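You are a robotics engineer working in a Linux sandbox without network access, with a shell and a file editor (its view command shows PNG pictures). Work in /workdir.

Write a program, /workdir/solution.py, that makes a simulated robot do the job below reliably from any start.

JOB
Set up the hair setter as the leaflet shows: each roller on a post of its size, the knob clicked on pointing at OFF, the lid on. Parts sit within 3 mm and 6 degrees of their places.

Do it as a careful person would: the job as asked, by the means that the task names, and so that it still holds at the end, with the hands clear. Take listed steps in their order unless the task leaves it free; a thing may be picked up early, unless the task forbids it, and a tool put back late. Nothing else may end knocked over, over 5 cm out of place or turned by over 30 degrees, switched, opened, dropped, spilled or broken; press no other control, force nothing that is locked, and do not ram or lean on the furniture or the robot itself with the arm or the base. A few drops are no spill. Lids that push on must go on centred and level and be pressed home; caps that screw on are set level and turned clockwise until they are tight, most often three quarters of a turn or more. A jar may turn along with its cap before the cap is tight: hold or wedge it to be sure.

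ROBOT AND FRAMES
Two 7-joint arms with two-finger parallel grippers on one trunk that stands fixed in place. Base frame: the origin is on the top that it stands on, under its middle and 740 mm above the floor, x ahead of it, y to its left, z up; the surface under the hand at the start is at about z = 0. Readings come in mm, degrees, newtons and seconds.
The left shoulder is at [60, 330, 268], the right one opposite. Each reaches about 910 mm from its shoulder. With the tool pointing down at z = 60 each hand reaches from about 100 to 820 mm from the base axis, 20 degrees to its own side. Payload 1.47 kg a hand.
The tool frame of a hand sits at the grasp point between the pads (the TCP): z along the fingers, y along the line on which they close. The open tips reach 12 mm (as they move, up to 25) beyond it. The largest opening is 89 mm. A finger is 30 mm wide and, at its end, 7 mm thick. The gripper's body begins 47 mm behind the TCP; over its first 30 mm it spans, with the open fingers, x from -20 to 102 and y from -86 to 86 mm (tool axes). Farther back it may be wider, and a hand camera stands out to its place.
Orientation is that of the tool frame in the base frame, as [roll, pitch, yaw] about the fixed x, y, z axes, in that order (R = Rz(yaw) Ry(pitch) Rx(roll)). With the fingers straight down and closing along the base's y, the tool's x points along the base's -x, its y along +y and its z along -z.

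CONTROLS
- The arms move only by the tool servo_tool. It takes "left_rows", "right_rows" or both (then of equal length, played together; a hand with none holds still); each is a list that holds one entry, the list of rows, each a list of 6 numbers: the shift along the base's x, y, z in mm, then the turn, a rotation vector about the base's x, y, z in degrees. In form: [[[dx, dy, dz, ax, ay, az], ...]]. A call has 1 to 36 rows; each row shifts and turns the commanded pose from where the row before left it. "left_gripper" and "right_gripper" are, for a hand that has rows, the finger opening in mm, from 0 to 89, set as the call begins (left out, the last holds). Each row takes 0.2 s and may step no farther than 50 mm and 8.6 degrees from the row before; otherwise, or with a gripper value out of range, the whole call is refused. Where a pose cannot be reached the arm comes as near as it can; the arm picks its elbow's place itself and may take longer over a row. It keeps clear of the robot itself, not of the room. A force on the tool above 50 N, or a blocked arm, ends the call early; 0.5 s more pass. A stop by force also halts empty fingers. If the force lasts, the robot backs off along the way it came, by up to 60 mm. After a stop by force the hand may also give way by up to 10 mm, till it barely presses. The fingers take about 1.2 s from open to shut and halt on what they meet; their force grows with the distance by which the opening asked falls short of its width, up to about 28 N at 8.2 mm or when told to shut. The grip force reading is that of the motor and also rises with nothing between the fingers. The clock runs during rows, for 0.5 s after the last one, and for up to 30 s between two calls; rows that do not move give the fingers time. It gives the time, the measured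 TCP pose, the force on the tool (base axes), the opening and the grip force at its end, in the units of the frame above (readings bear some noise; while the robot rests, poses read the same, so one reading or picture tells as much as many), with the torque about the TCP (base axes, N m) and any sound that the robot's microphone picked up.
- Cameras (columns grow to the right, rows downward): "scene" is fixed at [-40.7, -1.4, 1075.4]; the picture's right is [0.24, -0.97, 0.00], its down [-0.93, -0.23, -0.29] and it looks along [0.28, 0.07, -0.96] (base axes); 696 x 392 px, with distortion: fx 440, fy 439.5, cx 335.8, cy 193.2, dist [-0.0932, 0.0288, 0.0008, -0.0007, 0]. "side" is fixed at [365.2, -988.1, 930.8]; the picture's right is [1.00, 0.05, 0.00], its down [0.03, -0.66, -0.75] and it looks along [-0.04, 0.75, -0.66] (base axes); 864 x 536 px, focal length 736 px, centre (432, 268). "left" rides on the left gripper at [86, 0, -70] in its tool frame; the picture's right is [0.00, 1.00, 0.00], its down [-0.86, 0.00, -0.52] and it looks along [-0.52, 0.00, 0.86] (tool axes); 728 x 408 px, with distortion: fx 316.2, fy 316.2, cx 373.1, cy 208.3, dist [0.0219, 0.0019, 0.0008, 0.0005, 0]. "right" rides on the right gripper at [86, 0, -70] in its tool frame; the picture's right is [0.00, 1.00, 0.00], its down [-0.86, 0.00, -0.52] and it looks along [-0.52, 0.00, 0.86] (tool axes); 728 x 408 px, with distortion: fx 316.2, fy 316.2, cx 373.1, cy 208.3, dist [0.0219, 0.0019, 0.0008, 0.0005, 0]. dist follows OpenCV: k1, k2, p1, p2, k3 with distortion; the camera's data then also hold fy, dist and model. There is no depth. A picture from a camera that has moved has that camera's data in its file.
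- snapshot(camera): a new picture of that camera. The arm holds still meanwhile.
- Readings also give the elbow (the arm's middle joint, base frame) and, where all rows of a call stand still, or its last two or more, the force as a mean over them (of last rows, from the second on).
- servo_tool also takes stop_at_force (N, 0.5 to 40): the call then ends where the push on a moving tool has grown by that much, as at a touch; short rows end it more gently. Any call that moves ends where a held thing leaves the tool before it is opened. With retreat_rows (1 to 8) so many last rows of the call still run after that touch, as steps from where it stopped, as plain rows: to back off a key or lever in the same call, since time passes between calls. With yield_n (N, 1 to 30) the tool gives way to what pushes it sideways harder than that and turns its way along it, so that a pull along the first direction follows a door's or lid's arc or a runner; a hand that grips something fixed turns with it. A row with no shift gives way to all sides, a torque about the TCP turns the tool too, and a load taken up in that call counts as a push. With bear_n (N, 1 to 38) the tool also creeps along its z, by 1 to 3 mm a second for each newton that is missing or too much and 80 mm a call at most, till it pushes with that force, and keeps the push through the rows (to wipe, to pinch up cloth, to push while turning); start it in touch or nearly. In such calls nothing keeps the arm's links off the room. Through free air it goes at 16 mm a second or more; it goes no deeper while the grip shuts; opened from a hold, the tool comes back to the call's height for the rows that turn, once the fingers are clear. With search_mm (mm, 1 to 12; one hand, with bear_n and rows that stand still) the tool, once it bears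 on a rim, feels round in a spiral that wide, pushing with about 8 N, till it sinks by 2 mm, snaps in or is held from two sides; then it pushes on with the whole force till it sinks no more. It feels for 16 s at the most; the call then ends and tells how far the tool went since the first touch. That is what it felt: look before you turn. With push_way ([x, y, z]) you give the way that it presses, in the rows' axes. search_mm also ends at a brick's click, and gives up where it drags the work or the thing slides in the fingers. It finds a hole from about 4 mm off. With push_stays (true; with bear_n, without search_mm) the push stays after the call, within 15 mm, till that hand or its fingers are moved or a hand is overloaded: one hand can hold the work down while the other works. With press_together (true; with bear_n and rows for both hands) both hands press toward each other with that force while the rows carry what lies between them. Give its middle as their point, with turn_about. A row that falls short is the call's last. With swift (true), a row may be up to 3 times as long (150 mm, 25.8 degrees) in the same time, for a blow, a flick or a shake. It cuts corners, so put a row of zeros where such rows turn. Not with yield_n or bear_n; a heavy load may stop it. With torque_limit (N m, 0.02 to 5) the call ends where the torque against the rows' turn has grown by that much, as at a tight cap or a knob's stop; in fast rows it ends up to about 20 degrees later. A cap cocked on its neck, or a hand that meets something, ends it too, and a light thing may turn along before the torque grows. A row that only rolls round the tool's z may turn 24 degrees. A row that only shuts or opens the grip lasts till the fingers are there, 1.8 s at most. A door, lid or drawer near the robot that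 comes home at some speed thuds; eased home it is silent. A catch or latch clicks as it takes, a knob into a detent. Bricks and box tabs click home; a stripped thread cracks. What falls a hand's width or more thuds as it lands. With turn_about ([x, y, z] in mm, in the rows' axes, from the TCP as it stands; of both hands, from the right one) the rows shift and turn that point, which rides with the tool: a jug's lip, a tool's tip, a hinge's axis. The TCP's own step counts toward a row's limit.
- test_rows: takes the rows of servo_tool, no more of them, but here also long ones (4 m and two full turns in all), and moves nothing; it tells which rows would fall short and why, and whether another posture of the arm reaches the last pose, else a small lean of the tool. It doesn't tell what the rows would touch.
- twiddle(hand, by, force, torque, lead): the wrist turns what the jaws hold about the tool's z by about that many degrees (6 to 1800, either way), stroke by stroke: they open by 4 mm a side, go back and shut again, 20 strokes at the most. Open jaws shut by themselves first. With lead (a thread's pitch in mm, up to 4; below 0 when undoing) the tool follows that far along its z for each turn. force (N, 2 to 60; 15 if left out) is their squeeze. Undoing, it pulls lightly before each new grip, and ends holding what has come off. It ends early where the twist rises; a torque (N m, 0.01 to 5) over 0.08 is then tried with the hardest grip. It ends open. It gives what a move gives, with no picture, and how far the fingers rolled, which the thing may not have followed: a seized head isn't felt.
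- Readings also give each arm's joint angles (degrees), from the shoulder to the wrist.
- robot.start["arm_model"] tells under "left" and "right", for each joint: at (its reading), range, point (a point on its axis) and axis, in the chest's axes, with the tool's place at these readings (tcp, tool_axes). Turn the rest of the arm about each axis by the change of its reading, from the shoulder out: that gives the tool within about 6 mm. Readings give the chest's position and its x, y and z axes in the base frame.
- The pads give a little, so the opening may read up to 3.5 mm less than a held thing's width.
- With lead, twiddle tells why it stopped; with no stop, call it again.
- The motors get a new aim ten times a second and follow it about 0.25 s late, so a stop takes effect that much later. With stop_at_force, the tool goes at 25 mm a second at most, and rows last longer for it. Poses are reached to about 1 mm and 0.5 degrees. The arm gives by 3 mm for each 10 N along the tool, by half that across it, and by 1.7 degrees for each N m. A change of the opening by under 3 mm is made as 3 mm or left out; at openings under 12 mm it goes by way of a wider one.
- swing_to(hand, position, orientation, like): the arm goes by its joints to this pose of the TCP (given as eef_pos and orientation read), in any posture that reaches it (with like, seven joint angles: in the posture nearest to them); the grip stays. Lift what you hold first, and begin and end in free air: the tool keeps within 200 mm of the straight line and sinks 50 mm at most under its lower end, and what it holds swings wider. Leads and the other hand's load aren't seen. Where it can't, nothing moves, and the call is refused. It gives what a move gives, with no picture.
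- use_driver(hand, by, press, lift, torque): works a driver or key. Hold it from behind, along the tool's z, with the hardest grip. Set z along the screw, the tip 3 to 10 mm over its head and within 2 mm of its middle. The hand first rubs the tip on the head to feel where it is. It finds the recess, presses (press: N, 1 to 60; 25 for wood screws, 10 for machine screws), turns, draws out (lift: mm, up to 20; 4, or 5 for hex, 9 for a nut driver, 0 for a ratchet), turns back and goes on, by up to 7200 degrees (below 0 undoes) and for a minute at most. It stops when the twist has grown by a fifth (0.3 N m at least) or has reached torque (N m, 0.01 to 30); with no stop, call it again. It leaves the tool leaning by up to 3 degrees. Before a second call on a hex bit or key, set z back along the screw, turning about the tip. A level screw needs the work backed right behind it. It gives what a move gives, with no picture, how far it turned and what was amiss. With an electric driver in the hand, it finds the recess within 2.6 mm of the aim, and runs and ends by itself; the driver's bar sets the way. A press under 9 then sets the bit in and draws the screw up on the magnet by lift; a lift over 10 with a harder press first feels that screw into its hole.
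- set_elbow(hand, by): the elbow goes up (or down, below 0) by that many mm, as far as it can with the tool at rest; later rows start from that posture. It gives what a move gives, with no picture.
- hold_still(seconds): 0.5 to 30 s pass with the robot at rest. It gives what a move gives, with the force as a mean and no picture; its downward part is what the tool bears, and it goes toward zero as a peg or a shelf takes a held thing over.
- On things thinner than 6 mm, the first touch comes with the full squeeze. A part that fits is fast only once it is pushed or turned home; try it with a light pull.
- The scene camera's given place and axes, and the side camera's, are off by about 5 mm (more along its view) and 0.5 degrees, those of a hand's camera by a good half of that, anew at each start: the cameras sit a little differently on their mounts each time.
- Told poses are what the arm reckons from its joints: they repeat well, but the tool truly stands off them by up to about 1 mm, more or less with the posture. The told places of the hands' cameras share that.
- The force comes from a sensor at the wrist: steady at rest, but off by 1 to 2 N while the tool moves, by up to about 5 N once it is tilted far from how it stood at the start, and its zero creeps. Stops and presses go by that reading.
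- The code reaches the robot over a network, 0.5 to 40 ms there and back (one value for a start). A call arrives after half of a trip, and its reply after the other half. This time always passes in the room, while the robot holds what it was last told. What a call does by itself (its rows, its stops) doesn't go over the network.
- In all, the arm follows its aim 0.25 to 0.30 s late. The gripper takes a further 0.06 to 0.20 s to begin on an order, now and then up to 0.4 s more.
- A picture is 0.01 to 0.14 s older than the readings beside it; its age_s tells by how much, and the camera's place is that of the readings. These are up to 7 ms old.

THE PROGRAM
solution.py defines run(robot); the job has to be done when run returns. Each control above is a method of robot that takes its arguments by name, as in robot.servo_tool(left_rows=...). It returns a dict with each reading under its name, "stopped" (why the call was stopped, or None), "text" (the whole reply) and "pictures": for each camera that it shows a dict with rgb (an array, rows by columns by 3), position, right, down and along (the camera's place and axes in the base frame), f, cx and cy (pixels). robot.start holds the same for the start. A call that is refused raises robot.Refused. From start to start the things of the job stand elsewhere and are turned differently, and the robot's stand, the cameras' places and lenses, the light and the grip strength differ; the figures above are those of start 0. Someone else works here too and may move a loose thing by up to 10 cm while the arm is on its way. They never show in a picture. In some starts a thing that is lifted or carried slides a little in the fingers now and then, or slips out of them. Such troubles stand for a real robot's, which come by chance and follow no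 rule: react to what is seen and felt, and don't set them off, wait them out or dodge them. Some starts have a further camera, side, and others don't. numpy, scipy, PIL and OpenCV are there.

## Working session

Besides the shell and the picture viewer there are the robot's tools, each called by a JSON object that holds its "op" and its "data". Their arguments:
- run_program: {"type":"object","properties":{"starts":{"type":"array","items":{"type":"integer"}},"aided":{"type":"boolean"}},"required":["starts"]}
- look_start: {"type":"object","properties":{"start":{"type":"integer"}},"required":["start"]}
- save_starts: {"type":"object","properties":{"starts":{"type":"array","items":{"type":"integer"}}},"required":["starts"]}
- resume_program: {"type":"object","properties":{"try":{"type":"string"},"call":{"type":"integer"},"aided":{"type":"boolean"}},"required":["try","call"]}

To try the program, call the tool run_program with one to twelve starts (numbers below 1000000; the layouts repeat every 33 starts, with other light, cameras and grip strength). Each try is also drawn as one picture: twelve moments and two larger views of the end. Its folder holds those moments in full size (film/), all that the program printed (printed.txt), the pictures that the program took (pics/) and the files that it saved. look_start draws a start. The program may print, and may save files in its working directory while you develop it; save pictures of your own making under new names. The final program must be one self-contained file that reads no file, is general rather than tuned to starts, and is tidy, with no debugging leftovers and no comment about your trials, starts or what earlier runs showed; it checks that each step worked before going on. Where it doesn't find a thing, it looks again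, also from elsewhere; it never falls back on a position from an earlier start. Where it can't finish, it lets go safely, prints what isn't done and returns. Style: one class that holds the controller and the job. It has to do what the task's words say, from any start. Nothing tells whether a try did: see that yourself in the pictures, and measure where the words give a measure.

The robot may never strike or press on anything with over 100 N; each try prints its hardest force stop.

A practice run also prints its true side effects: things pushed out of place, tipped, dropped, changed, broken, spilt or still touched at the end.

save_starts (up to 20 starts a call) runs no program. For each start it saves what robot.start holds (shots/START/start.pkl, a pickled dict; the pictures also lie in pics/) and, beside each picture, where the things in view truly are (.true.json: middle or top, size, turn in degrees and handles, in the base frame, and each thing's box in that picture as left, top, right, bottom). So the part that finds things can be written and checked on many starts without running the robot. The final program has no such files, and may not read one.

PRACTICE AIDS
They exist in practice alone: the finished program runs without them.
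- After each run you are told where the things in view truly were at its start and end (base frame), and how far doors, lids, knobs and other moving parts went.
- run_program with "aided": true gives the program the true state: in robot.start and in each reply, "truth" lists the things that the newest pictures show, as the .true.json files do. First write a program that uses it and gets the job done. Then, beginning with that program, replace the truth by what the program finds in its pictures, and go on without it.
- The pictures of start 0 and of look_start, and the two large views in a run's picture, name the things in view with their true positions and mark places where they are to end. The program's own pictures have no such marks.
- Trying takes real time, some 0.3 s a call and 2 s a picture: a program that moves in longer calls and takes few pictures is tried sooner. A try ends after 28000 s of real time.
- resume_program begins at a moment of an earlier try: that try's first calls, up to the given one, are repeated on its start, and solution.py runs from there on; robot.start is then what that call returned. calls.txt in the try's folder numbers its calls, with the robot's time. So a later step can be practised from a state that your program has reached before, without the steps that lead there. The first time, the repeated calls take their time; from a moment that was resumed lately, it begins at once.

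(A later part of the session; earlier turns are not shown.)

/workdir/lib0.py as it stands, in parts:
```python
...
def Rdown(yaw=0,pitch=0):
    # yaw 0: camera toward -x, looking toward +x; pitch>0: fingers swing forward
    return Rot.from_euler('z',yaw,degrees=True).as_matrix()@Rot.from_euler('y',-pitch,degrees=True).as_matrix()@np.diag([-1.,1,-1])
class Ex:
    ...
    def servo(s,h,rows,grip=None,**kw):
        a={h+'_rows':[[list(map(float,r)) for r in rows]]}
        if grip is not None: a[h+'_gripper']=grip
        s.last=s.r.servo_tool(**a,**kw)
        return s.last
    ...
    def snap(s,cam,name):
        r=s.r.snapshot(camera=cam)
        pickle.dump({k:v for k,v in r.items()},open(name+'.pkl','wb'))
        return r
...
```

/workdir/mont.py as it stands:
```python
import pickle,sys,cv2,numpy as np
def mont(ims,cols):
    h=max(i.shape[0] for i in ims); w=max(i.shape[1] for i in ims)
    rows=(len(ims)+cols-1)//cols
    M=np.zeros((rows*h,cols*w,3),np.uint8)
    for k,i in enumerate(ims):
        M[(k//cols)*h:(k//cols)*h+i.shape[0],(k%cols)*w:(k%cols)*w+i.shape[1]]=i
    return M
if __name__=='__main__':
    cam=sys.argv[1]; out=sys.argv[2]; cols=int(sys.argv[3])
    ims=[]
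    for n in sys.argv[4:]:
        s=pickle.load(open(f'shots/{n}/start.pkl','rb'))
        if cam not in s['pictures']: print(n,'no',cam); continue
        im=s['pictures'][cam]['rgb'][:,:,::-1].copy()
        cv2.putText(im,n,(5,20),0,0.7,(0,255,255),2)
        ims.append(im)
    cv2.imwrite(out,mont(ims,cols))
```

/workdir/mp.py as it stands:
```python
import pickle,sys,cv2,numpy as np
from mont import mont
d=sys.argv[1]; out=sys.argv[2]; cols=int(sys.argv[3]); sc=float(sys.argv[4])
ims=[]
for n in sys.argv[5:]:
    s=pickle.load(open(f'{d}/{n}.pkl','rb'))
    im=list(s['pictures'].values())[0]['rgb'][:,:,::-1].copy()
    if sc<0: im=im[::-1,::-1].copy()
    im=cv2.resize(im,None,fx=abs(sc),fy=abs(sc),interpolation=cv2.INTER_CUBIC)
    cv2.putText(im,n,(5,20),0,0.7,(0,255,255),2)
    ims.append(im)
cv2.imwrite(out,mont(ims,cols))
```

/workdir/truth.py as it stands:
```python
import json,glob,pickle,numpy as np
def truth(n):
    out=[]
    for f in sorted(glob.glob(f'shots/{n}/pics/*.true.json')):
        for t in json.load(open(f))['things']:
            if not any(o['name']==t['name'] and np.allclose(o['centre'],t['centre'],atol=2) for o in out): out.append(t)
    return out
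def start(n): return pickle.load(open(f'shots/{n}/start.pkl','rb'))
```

View /workdir/tmp/b.png

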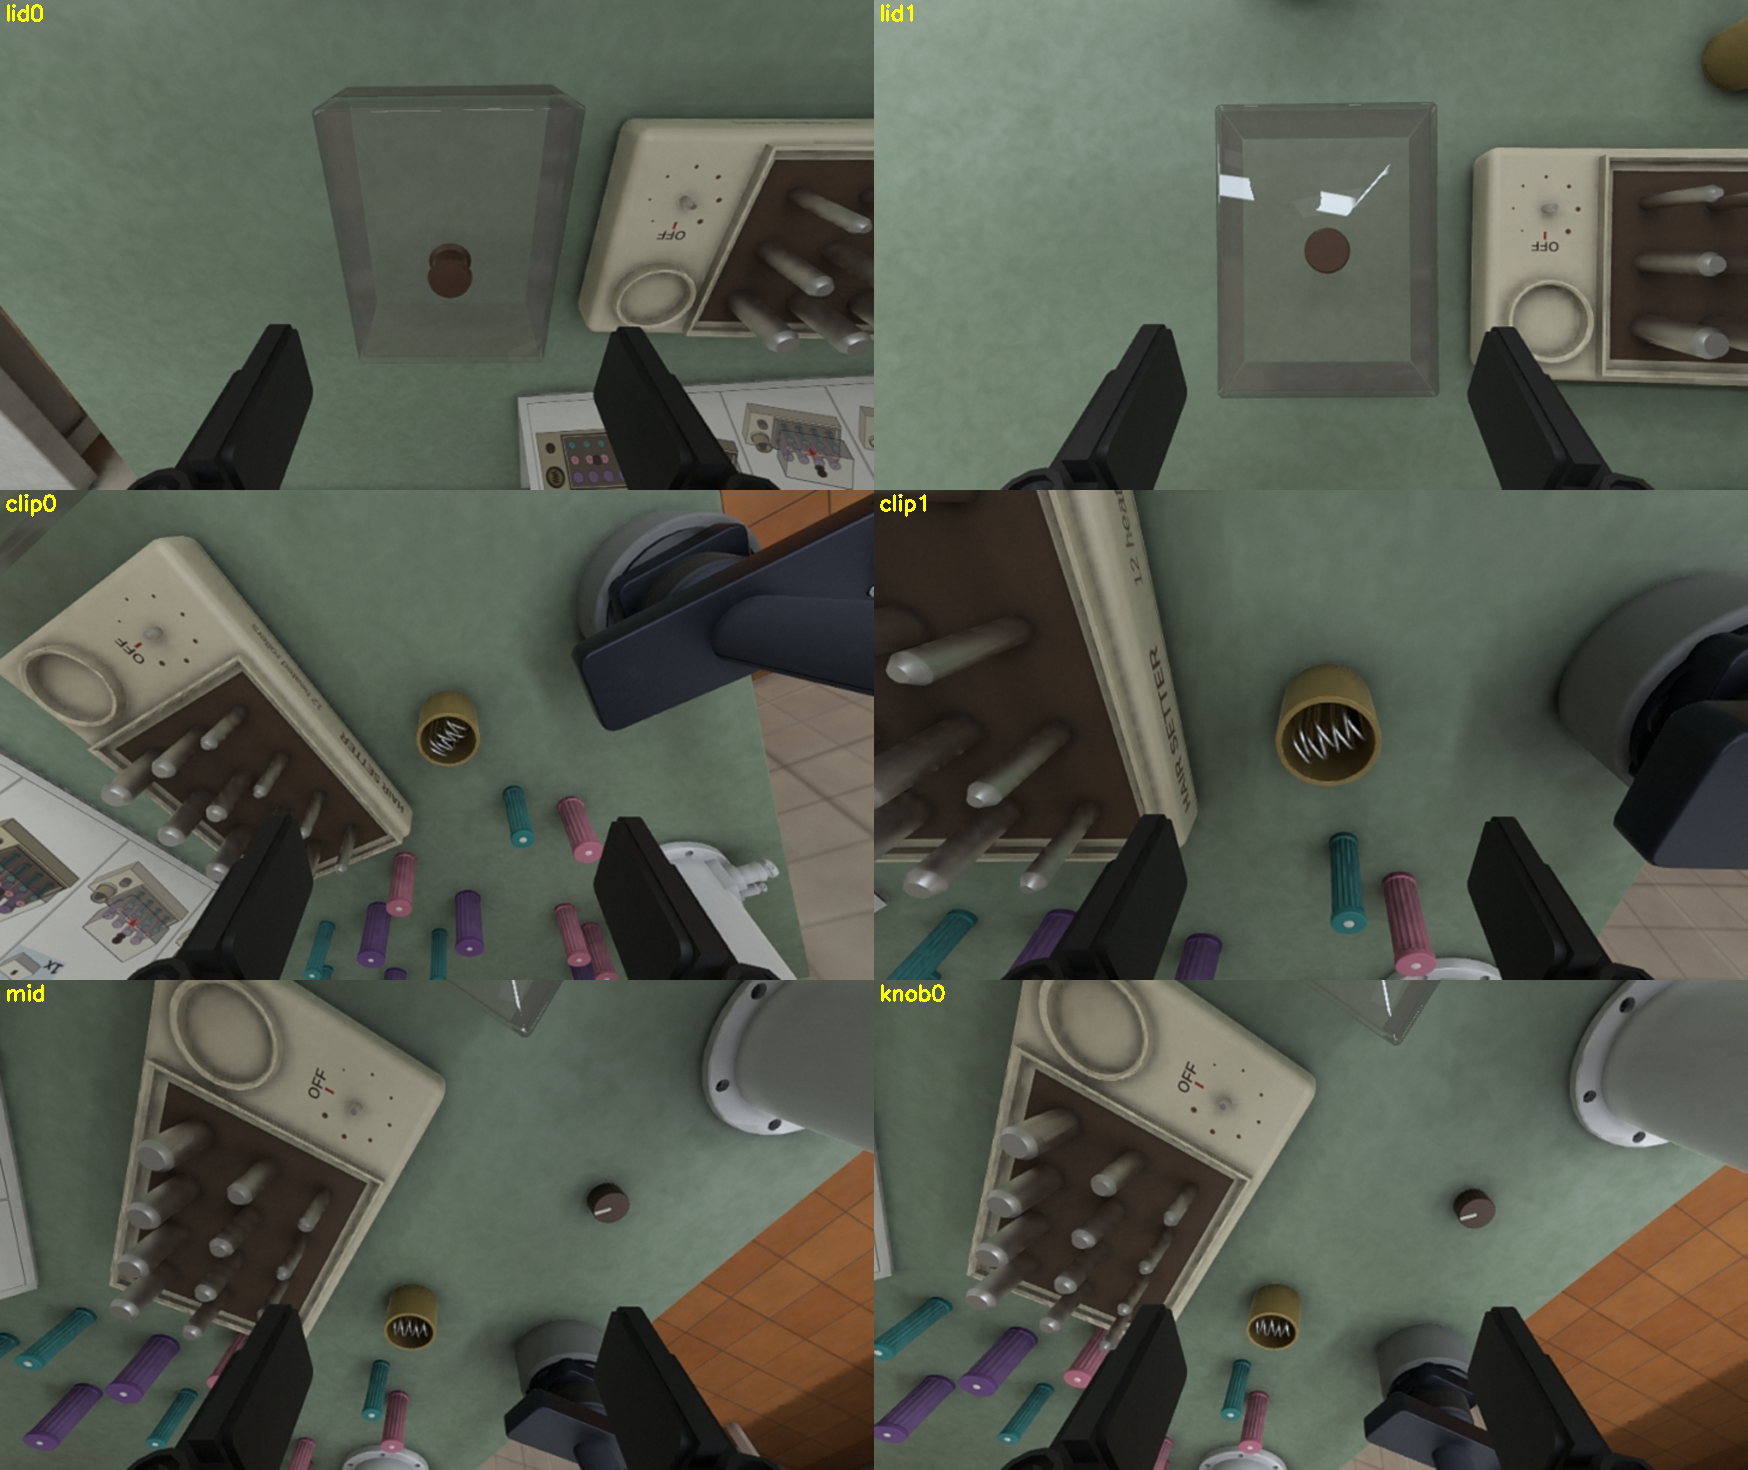

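View /workdir/runs/003_start0/film.png

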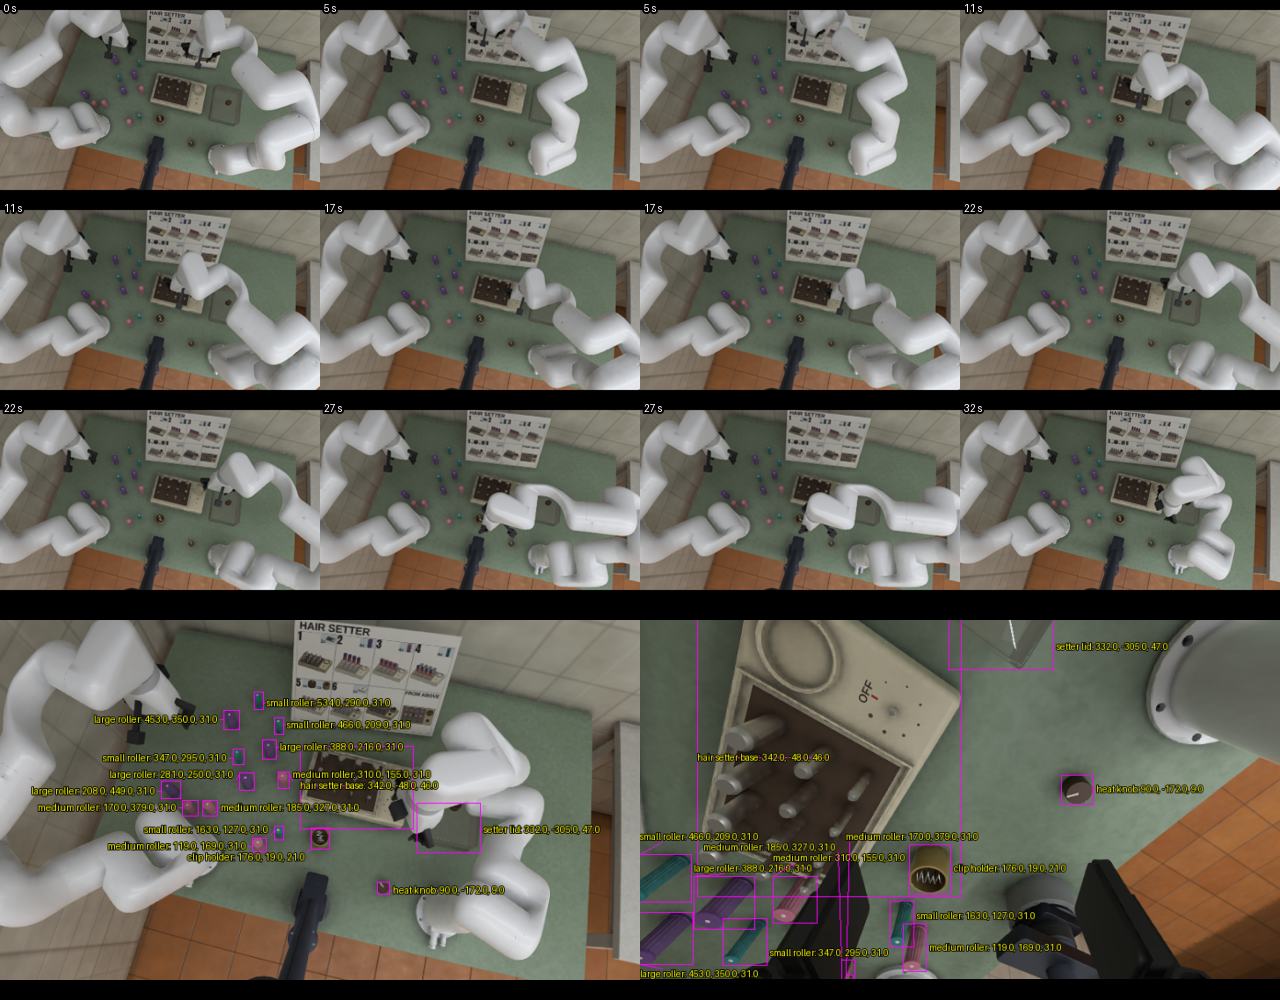

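```bash
cd /workdir; cat > zero.py <<'E'
from truth import *
from scipy.spatial.transform import Rotation as Rot
np.set_printoptions(precision=2,suppress=True,linewidth=150)
for n in (0,9):
  s=start(n)
  print(s['chest position'],s['chest axes'])
  for h in('left','right'):
    m=s['arm_model'][h]
    R=np.eye(3);t=np.zeros(3)
    print(n,h,m['at'], s[h+'_orientation'])
    for a,p,q in zip(m['axis'],m['point'],m['at']):
        a=np.array(a);p=np.array(p);a=a/np.linalg.norm(a)
        print('   ',R@a,R@p+t)
        Rj=Rot.from_rotvec(-a*q,degrees=True).as_matrix()
        t=t+R@(p-Rj@p);R=R@Rj
    print('   tcp',R@np.array(m['tcp'])+t,(R@np.array(m['tool_axes']).T).T.round(3).tolist())
E
python3 zero.py; python3 -c "
from truth import *
for n in range(0,40,1):
    s=start(n); p=s['pictures']
    print(n,[int(v) for v in s['left_joint angles']],[int(v) for v in s['right_joint angles']],p['left']['f'],p['right']['f'],p['left']['rgb'].shape[:2],p['scene']['rgb'].shape[:2],int(p['scene']['f']),p['scene']['position'].astype(int),p['scene'].get('model'),p['left'].get('model'))
"
```

```text
[0.1, 0.0, 268.1] [[1.0, 0.0003, 0.0], [-0.0003, 1.0, 0.0], [0.0, 0.0, 1.0]]
0 left [47.24, -33.0, -26.36, 129.3, -14.09, 81.24, -153.13] [-180.0, -0.1, 180.0]
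    [ 0.  0. -1.] [ 60. 330.   0.]
    [-0.  1.  0.] [ 60. 330.   0.]
    [-0.  0. -1.] [ 59.98 330.   293.09]
    [-0.  1. -0.] [112.49 329.96 293.05]
    [-0. -0. -1.] [ 35.04 329.97 635.65]
    [-0.  1. -0.] [ 35.04 329.97 635.65]
    [-0.  0. -1.] [-40.93 329.96 732.66]
   tcp [-40.94 329.88 882.46] [[-1.0, -0.0, 0.0], [0.0, -1.0, -0.0], [0.0, -0.0, 1.0]]
0 right [25.74, -2.24, 5.72, 114.94, 0.24, 67.31, -148.65] [-180.0, 0.0, 180.0]
    [0. 0. 1.] [  60. -330.    0.]
    [0. 1. 0.] [  60. -330.    0.]
    [-0. -0.  1.] [  60.   -330.03  293.02]
    [-0.  1. -0.] [ 112.48 -329.99  293.08]
    [ 0. -0.  1.] [  35.01 -330.03  635.64]
    [-0.  1.  0.] [  35.01 -330.03  635.64]
    [-0. -0.  1.] [ -40.91 -330.04  732.62]
   tcp [ -40.87 -330.08  882.42] [[-1.0, -0.0, -0.0], [0.0, -1.0, -0.0], [-0.0, -0.0, 1.0]]
[0.0, 0.0, 268.1] [[1.0, 0.0, 0.0], [0.0, 1.0, 0.0], [0.0, 0.0, 1.0]]
9 left [-82.69, -15.29, -5.34, 115.52, -1.51, 79.74, 92.45] [180.0, -0.1, 180.0]
    [ 0.  0. -1.] [ 60. 330.   0.]
    [0. 1. 0.] [ 60. 330.   0.]
    [-0. -0. -1.] [ 60.06 329.97 293.06]
    [0. 1. 0.] [112.53 330.04 293.08]
    [-0.  0. -1.] [ 35.07 329.99 635.59]
    [0. 1. 0.] [ 35.07 329.99 635.59]
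    [-0.  0. -1.] [-40.94 329.98 732.65]
   tcp [-40.93 330.   882.45] [[-1.0, 0.0, 0.0], [-0.0, -1.0, -0.0], [0.0, -0.0, 1.0]]
9 right [42.19, 3.83, 6.42, 90.75, -0.43, 85.44, -131.37] [180.0, 0.0, -180.0]
    [0. 0. 1.] [  60. -330.    0.]
    [-0.  1.  0.] [  60. -330.    0.]
    [ 0. -0.  1.] [  60.03 -329.96  293.06]
    [0. 1. 0.] [ 112.51 -329.94  293.04]
    [ 0. -0.  1.] [  35.06 -330.    635.53]
    [-0.  1.  0.] [  35.06 -330.    635.53]
    [ 0. -0.  1.] [ -40.89 -330.    732.54]
   tcp [ -40.85 -330.02  882.34] [[-1.0, 0.0, 0.0], [-0.0, -1.0, -0.0], [0.0, -0.0, 1.0]]
0 [47, -33, -26, 129, -14, 81, -153] [25, -2, 5, 114, 0, 67, -148] 316.2 316.2 (408, 728) (392, 696) 440 [ -40   -1 1075] radial radial
1 [93, -41, -52, 119, -31, 88, -130] [26, -3, 4, 115, 0, 68, -149] 316.2 316.2 (408, 728) (392, 696) 497 [ -55   16 1180] radial radial
2 [43, 19, 3, 83, -1, 77, -132] [-56, -34, 27, 123, 15, 88, 146] 316.2 316.2 (408, 728) (392, 696) 418 [  99 -181 1138] radial radial
3 [50, -35, -28, 126, -15, 85, -151] [25, 7, 14, 93, -2, 79, -139] 316.2 316.2 (408, 728) (392, 696) 497 [ -75   -1 1090] radial radial
4 [59, -33, -46, 129, -24, 75, -156] [-58, -32, 48, 128, 24, 75, 158] 316.2 316.2 (408, 728) (392, 696) 270 [-96  -9 784] radial radial
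5 [-36, -34, 4, 125, 2, 89, 147] [45, 6, 4, 95, 0, 78, -129] 316.2 316.2 (408, 728) (392, 696) 493 [ 491  687 1483] radial radial
6 [51, -33, -17, 127, -9, 84, -142] [61, -29, -24, 125, -11, 82, -138] 316.2 316.2 (408, 728) (392, 696) 497 [ -45    6 1231] radial radial
7 [13, 18, 24, 86, -7, 76, -140] [62, -40, -35, 124, -21, 90, -145] 316.2 316.2 (408, 728) (392, 696) 497 [-153 -356 1119] radial radial
8 [43, -22, -9, 125, -3, 76, -144] [61, -40, -36, 129, -22, 85, -145] 316.2 316.2 (408, 728) (392, 696) 497 [  13 -172 1110] radial radial
9 [-82, -15, -5, 115, -1, 79, 92] [42, 3, 6, 90, 0, 85, -131] 316.2 316.2 (408, 728) (392, 696) 299 [-98  26 786] radial radial
10 [47, 8, 4, 87, 0, 84, -128] [-58, -32, 25, 122, 13, 87, 143] 316.2 316.2 (408, 728) (392, 696) 497 [-169 -138 1460] radial radial
11 [50, -19, -13, 119, -4, 78, -141] [65, -23, -37, 122, -14, 77, -146] 316.2 316.2 (408, 728) (392, 696) 420 [-130  140 1179] radial radial
12 [72, -30, -50, 123, -23, 77, -148] [54, -22, -18, 125, -7, 76, -140] 316.2 316.2 (408, 728) (392, 696) 497 [-126  217 1443] radial radial
13 [73, -22, -43, 121, -15, 75, -143] [59, -40, -23, 126, -15, 92, -138] 316.2 316.2 (408, 728) (392, 696) 330 [  49  113 1099] radial radial
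14 [36, -8, 4, 115, 0, 72, -139] [71, -47, -54, 131, -36, 83, -146] 316.2 316.2 (408, 728) (392, 696) 459 [-108 -302 1194] radial radial
15 [64, -47, -41, 127, -29, 91, -146] [12, 17, 25, 89, -7, 75, -140] 316.2 316.2 (408, 728) (392, 696) 445 [  72  155 1142] radial radial
16 [-86, -40, 21, 135, 14, 83, 108] [49, -16, -11, 115, -3, 81, -140] 316.2 316.2 (408, 728) (392, 696) 299 [-92   0 788] radial radial
17 [70, -31, -40, 122, -20, 83, -143] [61, -26, -22, 119, -10, 85, -138] 316.2 316.2 (408, 728) (392, 696) 489 [-100  171 1090] radial radial
18 [58, -23, -21, 124, -8, 77, -139] [66, -22, -38, 126, -14, 72, -145] 316.2 316.2 (408, 728) (392, 696) 497 [-156 -203 1100] radial radial
19 [28, 10, 13, 96, -2, 74, -137] [-67, -20, 44, 126, 15, 69, 150] 316.2 316.2 (408, 728) (392, 696) 497 [-249 -111 1465] radial radial
20 [91, -43, -63, 102, -38, 98, -149] [36, -7, 4, 112, 0, 74, -138] 316.2 316.2 (408, 728) (392, 696) 337 [ 309   36 1156] radial radial
21 [-89, -14, 0, 124, 0, 70, 91] [34, 11, 7, 87, -1, 81, -137] 316.2 316.2 (408, 728) (392, 696) 497 [  77  224 1119] radial radial
22 [43, -13, -5, 120, -1, 73, -141] [61, -40, -36, 130, -23, 84, -145] 316.2 316.2 (408, 728) (392, 696) 497 [ -89   28 1215] radial radial
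23 [90, -51, -56, 118, -41, 94, -137] [38, -11, 0, 111, 0, 80, -141] 316.2 316.2 (408, 728) (392, 696) 475 [-190  112 1133] radial radial
24 [15, 4, 14, 90, -1, 85, -149] [76, -48, -53, 121, -36, 91, -147] 316.2 316.2 (408, 728) (392, 696) 459 [ -82 -309 1075] radial radial
25 [-36, -12, 18, 121, 4, 70, 160] [30, 10, 10, 82, -1, 87, -138] 316.2 316.2 (408, 728) (392, 696) 497 [ -91  -69 1123] radial radial
26 [89, -45, -58, 107, -37, 98, -145] [35, -9, 5, 115, 0, 73, -140] 316.2 316.2 (408, 728) (392, 696) 497 [-170 -101 1172] radial radial
27 [70, -31, -41, 124, -20, 80, -142] [55, -10, -26, 119, -4, 69, -148] 316.2 316.2 (408, 728) (392, 696) 266 [-93   5 787] radial radial
28 [40, -15, 7, 110, 1, 85, -132] [72, -44, -54, 129, -35, 82, -146] 316.2 316.2 (408, 728) (392, 696) 408 [ -29 -126 1132] radial radial
29 [-43, -34, 29, 123, 15, 87, 160] [35, -9, 4, 117, 0, 72, -140] 316.2 316.2 (408, 728) (392, 696) 333 [-97   0 783] radial radial
30 [55, -33, -20, 128, -11, 83, -140] [48, -16, -10, 121, -3, 75, -141] 316.2 316.2 (408, 728) (392, 696) 497 [-100  -86 1211] radial radial
31 [-60, -15, 40, 120, 10, 71, 155] [38, -6, 3, 113, 0, 73, -138] 316.2 316.2 (408, 728) (392, 696) 460 [-133 -193 1130] radial radial
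32 [-50, -43, 29, 132, 19, 87, 150] [31, 9, 9, 90, -1, 80, -139] 316.2 316.2 (408, 728) (392, 696) 389 [ 385  -28 1178] radial radial
33 [33, -38, -19, 132, -11, 84, -160] [31, -5, -1, 115, 0, 69, -150] 316.2 316.2 (408, 728) (392, 696) 432 [  68   56 1103] radial radial
34 [42, -26, -27, 122, -12, 82, -160] [48, -9, -19, 117, -3, 70, -149] 316.2 316.2 (408, 728) (392, 696) 497 [ -73  117 1170] radial radial
35 [41, 2, 6, 102, 0, 75, -132] [-56, -36, 27, 126, 15, 86, 145] 316.2 316.2 (408, 728) (392, 696) 415 [ -99 -191 1092] radial radial
36 [50, -33, -27, 122, -14, 88, -152] [28, 7, 10, 93, -1, 79, -140] 316.2 316.2 (408, 728) (392, 696) 497 [  61   61 1130] radial radial
37 [73, -52, -54, 131, -40, 86, -143] [53, -29, -45, 130, -21, 72, -160] 316.2 316.2 (408, 728) (392, 696) 497 [   6   12 1213] radial radial
38 [-86, -15, -1, 116, 0, 79, 91] [34, 11, 8, 94, -1, 74, -137] 316.2 316.2 (408, 728) (392, 696) 309 [  91  545 1183] radial radial
39 [51, -30, -16, 121, -8, 87, -142] [61, -32, -23, 122, -12, 87, -138] 316.2 316.2 (408, 728) (392, 696) 497 [-182  101 1552] radial radial
```

```bash
cd /workdir; cat > kin0.py <<'E'
SHOULDER = {'left': np.array([60., 330., 268.]), 'right': np.array([60., -330., 268.])}
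SIGNS = {'left': np.array([-1., 1, -1, 1, -1, 1, -1]), 'right': np.ones(7)}
Q_LOW = np.array([-175., -116, -175, -3, -175, -95, -175])
Q_HIGH = np.array([175., 118, 175, 181, 175, 178, 175])
LINKS = np.array([[0, 0, 0], [0, 0, 0], [0, 0, 293], [52.5, 0, 0], [-77.5, 0, 342.5], [0, 0, 0], [-76, 0, 97.]])
TOOL_LENGTH = 149.85
FLIP = np.diag([-1., -1, 1])
def rot(axis, degrees):
    a = np.radians(np.asarray(degrees, float))
    i, j = {'x': (1, 2), 'y': (2, 0), 'z': (0, 1)}[axis]
    m = np.broadcast_to(np.eye(3), a.shape + (3, 3)).copy()
    m[..., i, i] = m[..., j, j] = np.cos(a)
    m[..., j, i] = np.sin(a)
    m[..., i, j] = -np.sin(a)
    return m
def frames(hand, q):
    q = np.asarray(q, float)
    R = np.broadcast_to(np.eye(3), q.shape[:-1] + (3, 3)); p = SHOULDER[hand]
    Rs, ps = [], []
    for k in range(7):
        p = p + R @ LINKS[k]
        R = R @ rot('zy'[k % 2], q[..., k])
        Rs.append(R); ps.append(p)
    ps.append(p + R[..., 2] * TOOL_LENGTH); Rs.append(R @ FLIP)
    return np.stack(ps, -2), np.stack(Rs, -3)
def wrap(a): return (a + 180) % 360 - 180
def unit(v): return v / np.linalg.norm(v, axis=-1, keepdims=True)
def postures(hand, p, R, step=4):
    q7 = np.arange(-172., 173, step)
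    R6 = R @ FLIP @ rot('z', -q7)
    W = p - R[:, 2] * (TOOL_LENGTH + 97) + 76 * R6[:, :, 0] - SHOULDER[hand]
    d = np.linalg.norm(W, axis=1)
    a, b = np.hypot(293, 52.5), np.hypot(342.5, 77.5)
    c = (d * d - a * a - b * b) / (2 * a * b)
    ok = np.abs(c) < 0.995
    q7, R6, W, d, c = q7[ok], R6[ok], W[ok], d[ok], c[ok]
    q4 = np.degrees(np.arccos(c) + np.arctan2(52.5, 293) + np.arctan2(77.5, 342.5))
    R4 = rot('y', q4)
    w = unit(LINKS[2] + LINKS[3] + R4 @ LINKS[4])
    ey = np.broadcast_to([0., 1, 0], w.shape)
    local = np.stack([w, ey, np.cross(w, ey)], -1)
    f = np.einsum('nij,ni->nj', local, R4[:, :, 2])
    u = W / d[:, None]; y6 = R6[:, :, 1]
    along = (y6 * u).sum(1)
    e1 = unit(y6 - along[:, None] * u); e2 = np.cross(u, e1)
    cs = -f[:, 0] * along / (f[:, 2] * np.sqrt(1 - along ** 2))
    out = []
    for s in (1, -1):
        sn = s * np.sqrt(np.clip(1 - cs ** 2, 0, 1))
        third = cs[:, None] * e1 + sn[:, None] * e2
        R3 = np.stack([u, np.cross(third, u), third], -1) @ local.transpose(0, 2, 1)
        M = (R3 @ R4).transpose(0, 2, 1) @ R6
        q5 = np.degrees(np.arctan2(-M[:, 0, 1], M[:, 1, 1])); q6 = np.degrees(np.arctan2(-M[:, 2, 0], M[:, 2, 2]))
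        for t in (1, -1):
            q1 = np.degrees(np.arctan2(t * R3[:, 1, 2], t * R3[:, 0, 2]))
            q2 = t * np.degrees(np.arccos(np.clip(R3[:, 2, 2], -1, 1)))
            q3 = np.degrees(np.arctan2(t * R3[:, 2, 1], -t * R3[:, 2, 0]))
            out.append(np.stack([q1, q2, q3, q4, q5, q6, q7], 1)[np.abs(cs) < 1])
    Q = np.concatenate(out)
    return Q[((Q > Q_LOW + 2) & (Q < Q_HIGH - 2)).all(1)]
def bestq(hand,p,R):
    Q=postures(hand,np.array(p,float),R,0.5)
    if not len(Q): return None
    return Q[np.argmin(np.abs(Q[:,2])+0.02*np.abs(Q[:,4]))]
def swing(s,h,p,R,q=None):
    if q is None: q=bestq(h,p,R)
    if q is None: print('no ik',p); return False
    t0=s.last['t']
    try:
        s.last=s.r.swing_to(hand=h,position=[float(v) for v in p],orientation=Rot.from_matrix(R).as_euler('xyz',degrees=True).tolist(),like=(q*SIGNS[h]).tolist())
    except s.r.Refused as e:
        print('REFUSED',np.round(p),np.round(q),e); return False
    print('swing dt %.1f'%(s.last['t']-t0),'q',q.round(),'dq',(np.array(s.last[h+'_joint angles'])*SIGNS[h]-q).round(1),'dp',(np.array(s.last[h+'_eef_pos'])-p).round(1),s.last['stopped'])
    return True
Ex.swing=swing
def camat(s,h,cam,target,up):
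    al=unit(np.array(target,float)-cam); rt=unit(np.cross(al,up)); dn=np.cross(al,rt)
    C=np.array([[0,1,0],[-0.8572,0,-0.515],[-0.515,0,0.8572]]).T
    R=np.stack([rt,dn,al],1)@C.T
    R=Rot.from_matrix(R).as_matrix()
    return s.swing(h,np.array(cam,float)-R@np.array([86,0,-70.]),R)
Ex.camat=camat
E
cat lib0.py kin0.py > tmp/k.py; cd tmp; python3 -c "
from k import *
q=np.array([47.24, -33.0, -26.36, 129.3, -14.09, 81.24, -153.13])*SIGNS['left']
p,R=frames('left',q); print(p[-1],R[-1].round(3),p[3])
Q=postures('left',p[-1],R[-1]); print(len(Q)); P,RR=frames('left',Q); print(np.abs(P[:,-1]-p[-1]).max(),np.abs(RR[:,-1]-R[-1]).max()); print(bestq('left',p[-1],R[-1]))
for r in (0,90,180,270):
  R=rot('z',-45)@rot('y',90)@rot('z',r); print(bestq('left',[480,-90,250],R))
"; cd ..; cat lib0.py kin0.py > solution.py; cat >> solution.py <<'E'
def run(robot):
    import time
    e=Ex(robot)
    def hold(h):
        t=time.time(); e.last=robot.hold_still(seconds=0.5); print('   hold',e.last[h+'_eef_pos'],e.last[h+'_orientation'],e.last[h+'_opening'],round(time.time()-t,2))
    e.swing('right',[400,-330,400],Rdown(90)); print(e.last['text'][-300:]); hold('right'); hold('right')
    e.swing('left',[330,330,400],Rdown(-90)); hold('left')
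    for k,(cam,up) in enumerate([([40,-200,130],[0,0,1]),([300,-10,200],[0,0,1]),([200,-10,400],[0,0,1]),([200,-170,200],[0,0,1])]):
        if k==0: cam=[150,-220,250]
        if e.camat('right',cam,[0,0,100],up): hold('right'); e.snap('right',f'mast{k}')
    e.swing('right',[400,-330,500],Rdown(90))
    e.snap('side','side0'); e.snap('scene','scene0'); pickle.dump(e.last,open('state0.pkl','wb'))
    R=rot('z',-45)@rot('y',90)@rot('z',180)
    e.swing('left',[480,-90,250],R); hold('left')
    e.camat('right',[430,-40,560],[430,-40,0],[1,1,0]); hold('right')
    for op in (89,60,40,26,0):
        e.servo('left',[[0]*6]*3,op); hold('left')
        e.snap('right',f'g{op}'); pickle.dump(e.last,open(f'stateg{op}.pkl','wb'))
    e.servo('left',[[0]*6]*3,40)
    e.swing('left',[480,-90,250],R@rot('z',90)); hold('left'); e.snap('right','gs'); pickle.dump(e.last,open(f'stategs.pkl','wb'))
    e.swing('left',[480,-90,250],R@rot('z',170)); hold('left'); e.snap('right','gb'); pickle.dump(e.last,open(f'stategb.pkl','wb'))
    e.snap('side','side1'); e.snap('scene','scene1')
E
```

```text
[383.62653202 258.13247974 314.06310637] [[-1.     0.    -0.002]
 [ 0.     1.    -0.001]
 [ 0.002 -0.001 -1.   ]] [ -4.44316086 434.02405894 539.35092441]
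135
4.547473508864641e-13 1.1167282376600696e-15
[-1.25822554e+01 -2.87887017e+01  7.79823942e-02  1.29749725e+02
 -1.71000237e-02  7.91283759e+01  1.67500000e+02]
[-57.70042854  32.06674996  14.41011742 136.18519845  -0.42300743
 -77.37907207 172.5       ]
[-4.50000000e+01  3.12226300e+01 -6.13574576e-15  1.36178215e+02
 -9.34774510e-15 -7.74008451e+01 -9.00000000e+01]
[-4.50000000e+01  3.12226300e+01 -6.13574576e-15  1.36178215e+02
 -9.34774510e-15 -7.74008451e+01  0.00000000e+00]
[-4.50000000e+01  3.12226300e+01 -6.13574576e-15  1.36178215e+02
 -9.34774510e-15 -7.74008451e+01  9.00000000e+01]
```

{"op": "run_program", "data": {"starts": [0], "aided": true}}

```text
start 0: the program ran to its end; ended at 68 s after 48 calls; force stops 1, the hardest at 206 N; side effects: none; picture: runs/004_start0/film.png
truly, at the start (base frame, mm): hair setter base middle [342.0, -48.0, 46.0], turned -91.0 degrees; large roller middle [388.0, 216.0, 31.0], turned 47.0 degrees; large roller middle [453.0, 350.0, 31.0], turned -33.0 degrees; large roller middle [281.0, 250.0, 31.0], turned -7.0 degrees; large roller middle [208.0, 449.0, 31.0], turned 123.0 degrees; medium roller middle [119.0, 169.0, 31.0], turned 69.0 degrees; medium roller middle [310.0, 155.0, 31.0], turned 32.0 degrees; medium roller middle [185.0, 327.0, 31.0], turned 110.0 degrees; medium roller middle [170.0, 379.0, 31.0], turned -55.0 degrees; small roller middle [163.0, 127.0, 31.0], turned -88.0 degrees; small roller middle [534.0, 290.0, 31.0], turned -38.0 degrees; small roller middle [347.0, 295.0, 31.0], turned 24.0 degrees; small roller middle [466.0, 209.0, 31.0], turned -124.0 degrees; clip holder middle [176.0, 19.0, 21.0], turned -65.0 degrees; setter lid middle [332.0, -309.0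, 48.0], turned -179.0 degrees; heat knob middle [90.0, -172.0, 9.0], turned -39.0 degrees
truly, at the end (base frame, mm): hair setter base middle [338.0, -45.0, 46.0], turned -90.0 degrees; large roller middle [388.0, 216.0, 31.0], turned 47.0 degrees; large roller middle [453.0, 350.0, 31.0], turned -33.0 degrees; large roller middle [281.0, 250.0, 31.0], turned -7.0 degrees; large roller middle [208.0, 449.0, 31.0], turned 123.0 degrees; medium roller middle [119.0, 169.0, 31.0], turned 69.0 degrees; medium roller middle [310.0, 155.0, 31.0], turned 32.0 degrees; medium roller middle [185.0, 327.0, 31.0], turned 110.0 degrees; medium roller middle [170.0, 379.0, 31.0], turned -55.0 degrees; small roller middle [163.0, 127.0, 31.0], turned -88.0 degrees; small roller middle [534.0, 290.0, 31.0], turned -38.0 degrees; small roller middle [347.0, 295.0, 31.0], turned 24.0 degrees; small roller middle [466.0, 209.0, 31.0], turned -124.0 degrees; clip holder middle [176.0, 19.0, 21.0], turned -65.0 degrees; setter lid middle [333.0, -312.0, 48.0], turned -180.0 degrees; heat knob middle [90.0, -172.0, 9.0], turned -39.0 degrees
2  0.2 -0.7 -0.1  0.9] dp [-0.4 -0.1  0. ] None
   hold [329.7, 329.9, 399.9] [179.9, -0.1, 89.9] 88.8 0.61
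swing dt 5.1 q [ -15.   47.   -0.  158. -137.  -73.  -17.] dq [  79.   -95.7 -103.7   16.   144.7  147.8 -117.8] dp [ 0.3 -0.1 -0.2] None
   hold [109.4, -160.2, 165.8] [-7.3, -88.4, -48.3] 88.8 0.59
swing dt 2.6 q [  35.   52.   -0.   99.   46.  125. -159.] dq [ -0.4 -14.3  -9.9   8.8  -6.3  -8.7   5.9] dp [ 45.1 -55.8   7.3] stopped (right hand): the force on the tool passed its limit at 206 N (the readings are from after the stop); the commanded pose is now the measured one
   hold [258.1, -63.1, 139.2] [-117.1, -78.6, 108.9] 88.8 0.4
swing dt 1.6 q [  47.    4.   -6.  117.   42.  111. -141.] dq [-2.6 -0.1  2.7  0.1 -0.1 -0.2  0.2] dp [-0.7  0.1  0.3] None
   hold [173.3, -8.6, 292.5] [-179.9, -64.7, 177.0] 88.8 0.54
swing dt 2.1 q [  12.   62.    0.  137. -129.  -88.  -15.] dq [ -29.1  -28.9   30.3    2.6  161.3  176.3 -133.2] dp [ 35.2 -10.5 -28.2] stopped (right hand): the arm was blocked (hand on something outside); the commanded pose is now the measured one
   hold [171.3, -126.1, 99.4] [-99.1, -77.1, 73.2] 88.8 0.59
swing dt 5.4 q [ -0. -17.   0.  88.   0. 109.  90.] dq [-1.4 -0.1  1.   0.1  0.3 -0.1 -0.4] dp [-0.3  0.2  0. ] None
swing dt 4.9 q [-45.  31.  -0. 136.  -0. -77.   0.] dq [-59.6  42.2  77.2   0.6  -2.8   1.6 -68.5] dp [0.1 0.4 0. ] None
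   hold [480.1, -89.7, 249.9] [-150.4, -90.0, -74.7] 88.8 0.38
swing dt 2.7 q [ 35. -30.   0. 119.   6.  60. -12.] dq [-0.9 -0.1  0.6  0.2  0.7 -0.1 -0.6] dp [-0.2  0.1  0.1] None
   hold [403.4, -66.7, 455.9] [-179.9, -31.2, 45.0] 88.8 0.37
   hold [480.2, -89.7, 249.9] [-149.6, -89.9, -75.4] 88.8 0.37
   hold [480.2, -89.7, 249.9] [30.3, -90.0, 104.7] 60.1 0.4
   hold [480.2, -89.7, 249.9] [-149.5, -89.9, -75.5] 40.0 0.39
   hold [480.2, -89.7, 249.9] [30.3, -90.0, 104.7] 26.0 0.4
   hold [480.2, -89.7, 249.9] [-149.7, -90.0, -75.3] 0.0 0.43
swing dt 3.9 q [-45.  31.  -0. 136.  -0. -77.  90.] dq [ 0.  -0.1 -0.2  0.  -0.3  0.2  0. ] dp [ 0.   0.  -0.3] None
   hold [480.0, -90.0, 249.6] [-90.1, -0.1, -134.9] 40.0 0.63
swing dt 2.3 q [-45.  31.  -0. 136.  -0. -77. 170.] dq [-1.8 -0.   2.   0.   0.   0.1 -1.1] dp [-0.1 -0.1 -0.1] None
   hold [480.3, -89.8, 249.7] [-90.4, 80.0, -135.4] 40.0 0.41
```

```bash
cd /workdir; head -c 1500 runs/004_start0/printed.txt; python3 mp.py runs/004_start0 tmp/b.png 2 1.3 g89 g26 gs gb mast0 mast1 mast2 mast3
```

```text
swing dt 5.4 q [ -0. -25.   0. 113.   0.  92.  90.] dq [-2.7 -0.1  2.   0.   0.7 -0.  -0.7] dp [-0.3  0.   0. ] None
ist_force: [0.2, 0.1, 0.0]
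right_torque: [-0.01, 0.03, -0.01]
right_opening: 88.8
right_grip_force: 0.1
right_joint angles: [-2.7, -24.9, 2.0, 112.6, 0.7, 92.2, 89.3]
right_elbow: [-16.0, -325.2, 555.9]
chest position: [0.1, 0.0, 268.1]
chest axes: [[1.0, 0.0, 0.0], [0.0, 1.0, 0.0], [0.0, 0.0, 1.0]]
   hold [399.8, -330.0, 399.9] [-180.0, -0.1, -90.1] 88.8 0.6
   hold [399.8, -330.0, 399.9] [-180.0, -0.1, -90.1] 88.8 0.39
swing dt 5.4 q [  0. -38.  -0. 121.  -0.  96. -90.] dq [ 1.9 -0.3 -1.2  0.2 -0.7 -0.1  0.9] dp [-0.4 -0.1  0. ] None
   hold [329.7, 329.9, 399.9] [179.9, -0.1, 89.9] 88.8 0.61
swing dt 5.1 q [ -15.   47.   -0.  158. -137.  -73.  -17.] dq [  79.   -95.7 -103.7   16.   144.7  147.8 -117.8] dp [ 0.3 -0.1 -0.2] None
   hold [109.4, -160.2, 165.8] [-7.3, -88.4, -48.3] 88.8 0.59
swing dt 2.6 q [  35.   52.   -0.   99.   46.  125. -159.] dq [ -0.4 -14.3  -9.9   8.8  -6.3  -8.7   5.9] dp [ 45.1 -55.8   7.3] stopped (right hand): the force on the tool passed its limit at 206 N (the readings are from after the stop); the commanded pose is now the measured one
   hold [258.1, -63.1, 139.2] [-117.1, -78.6, 108.9] 88.8 0.4
swing dt 1.6 q [  47.    4.   -6.  117.   42.  111. -141.] dq [-2.6 -0.1  2.7  0.1 -0.1 -0.2  0.2] dp [-0.7  0.1  0.3] None
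   hold [173.3, -8.6, 292.5] [-179.9, -64.7, 177.0] 88.8 0.54
swing dt 2.1 q [  12.   62.    0.  137. -129.  -88
```

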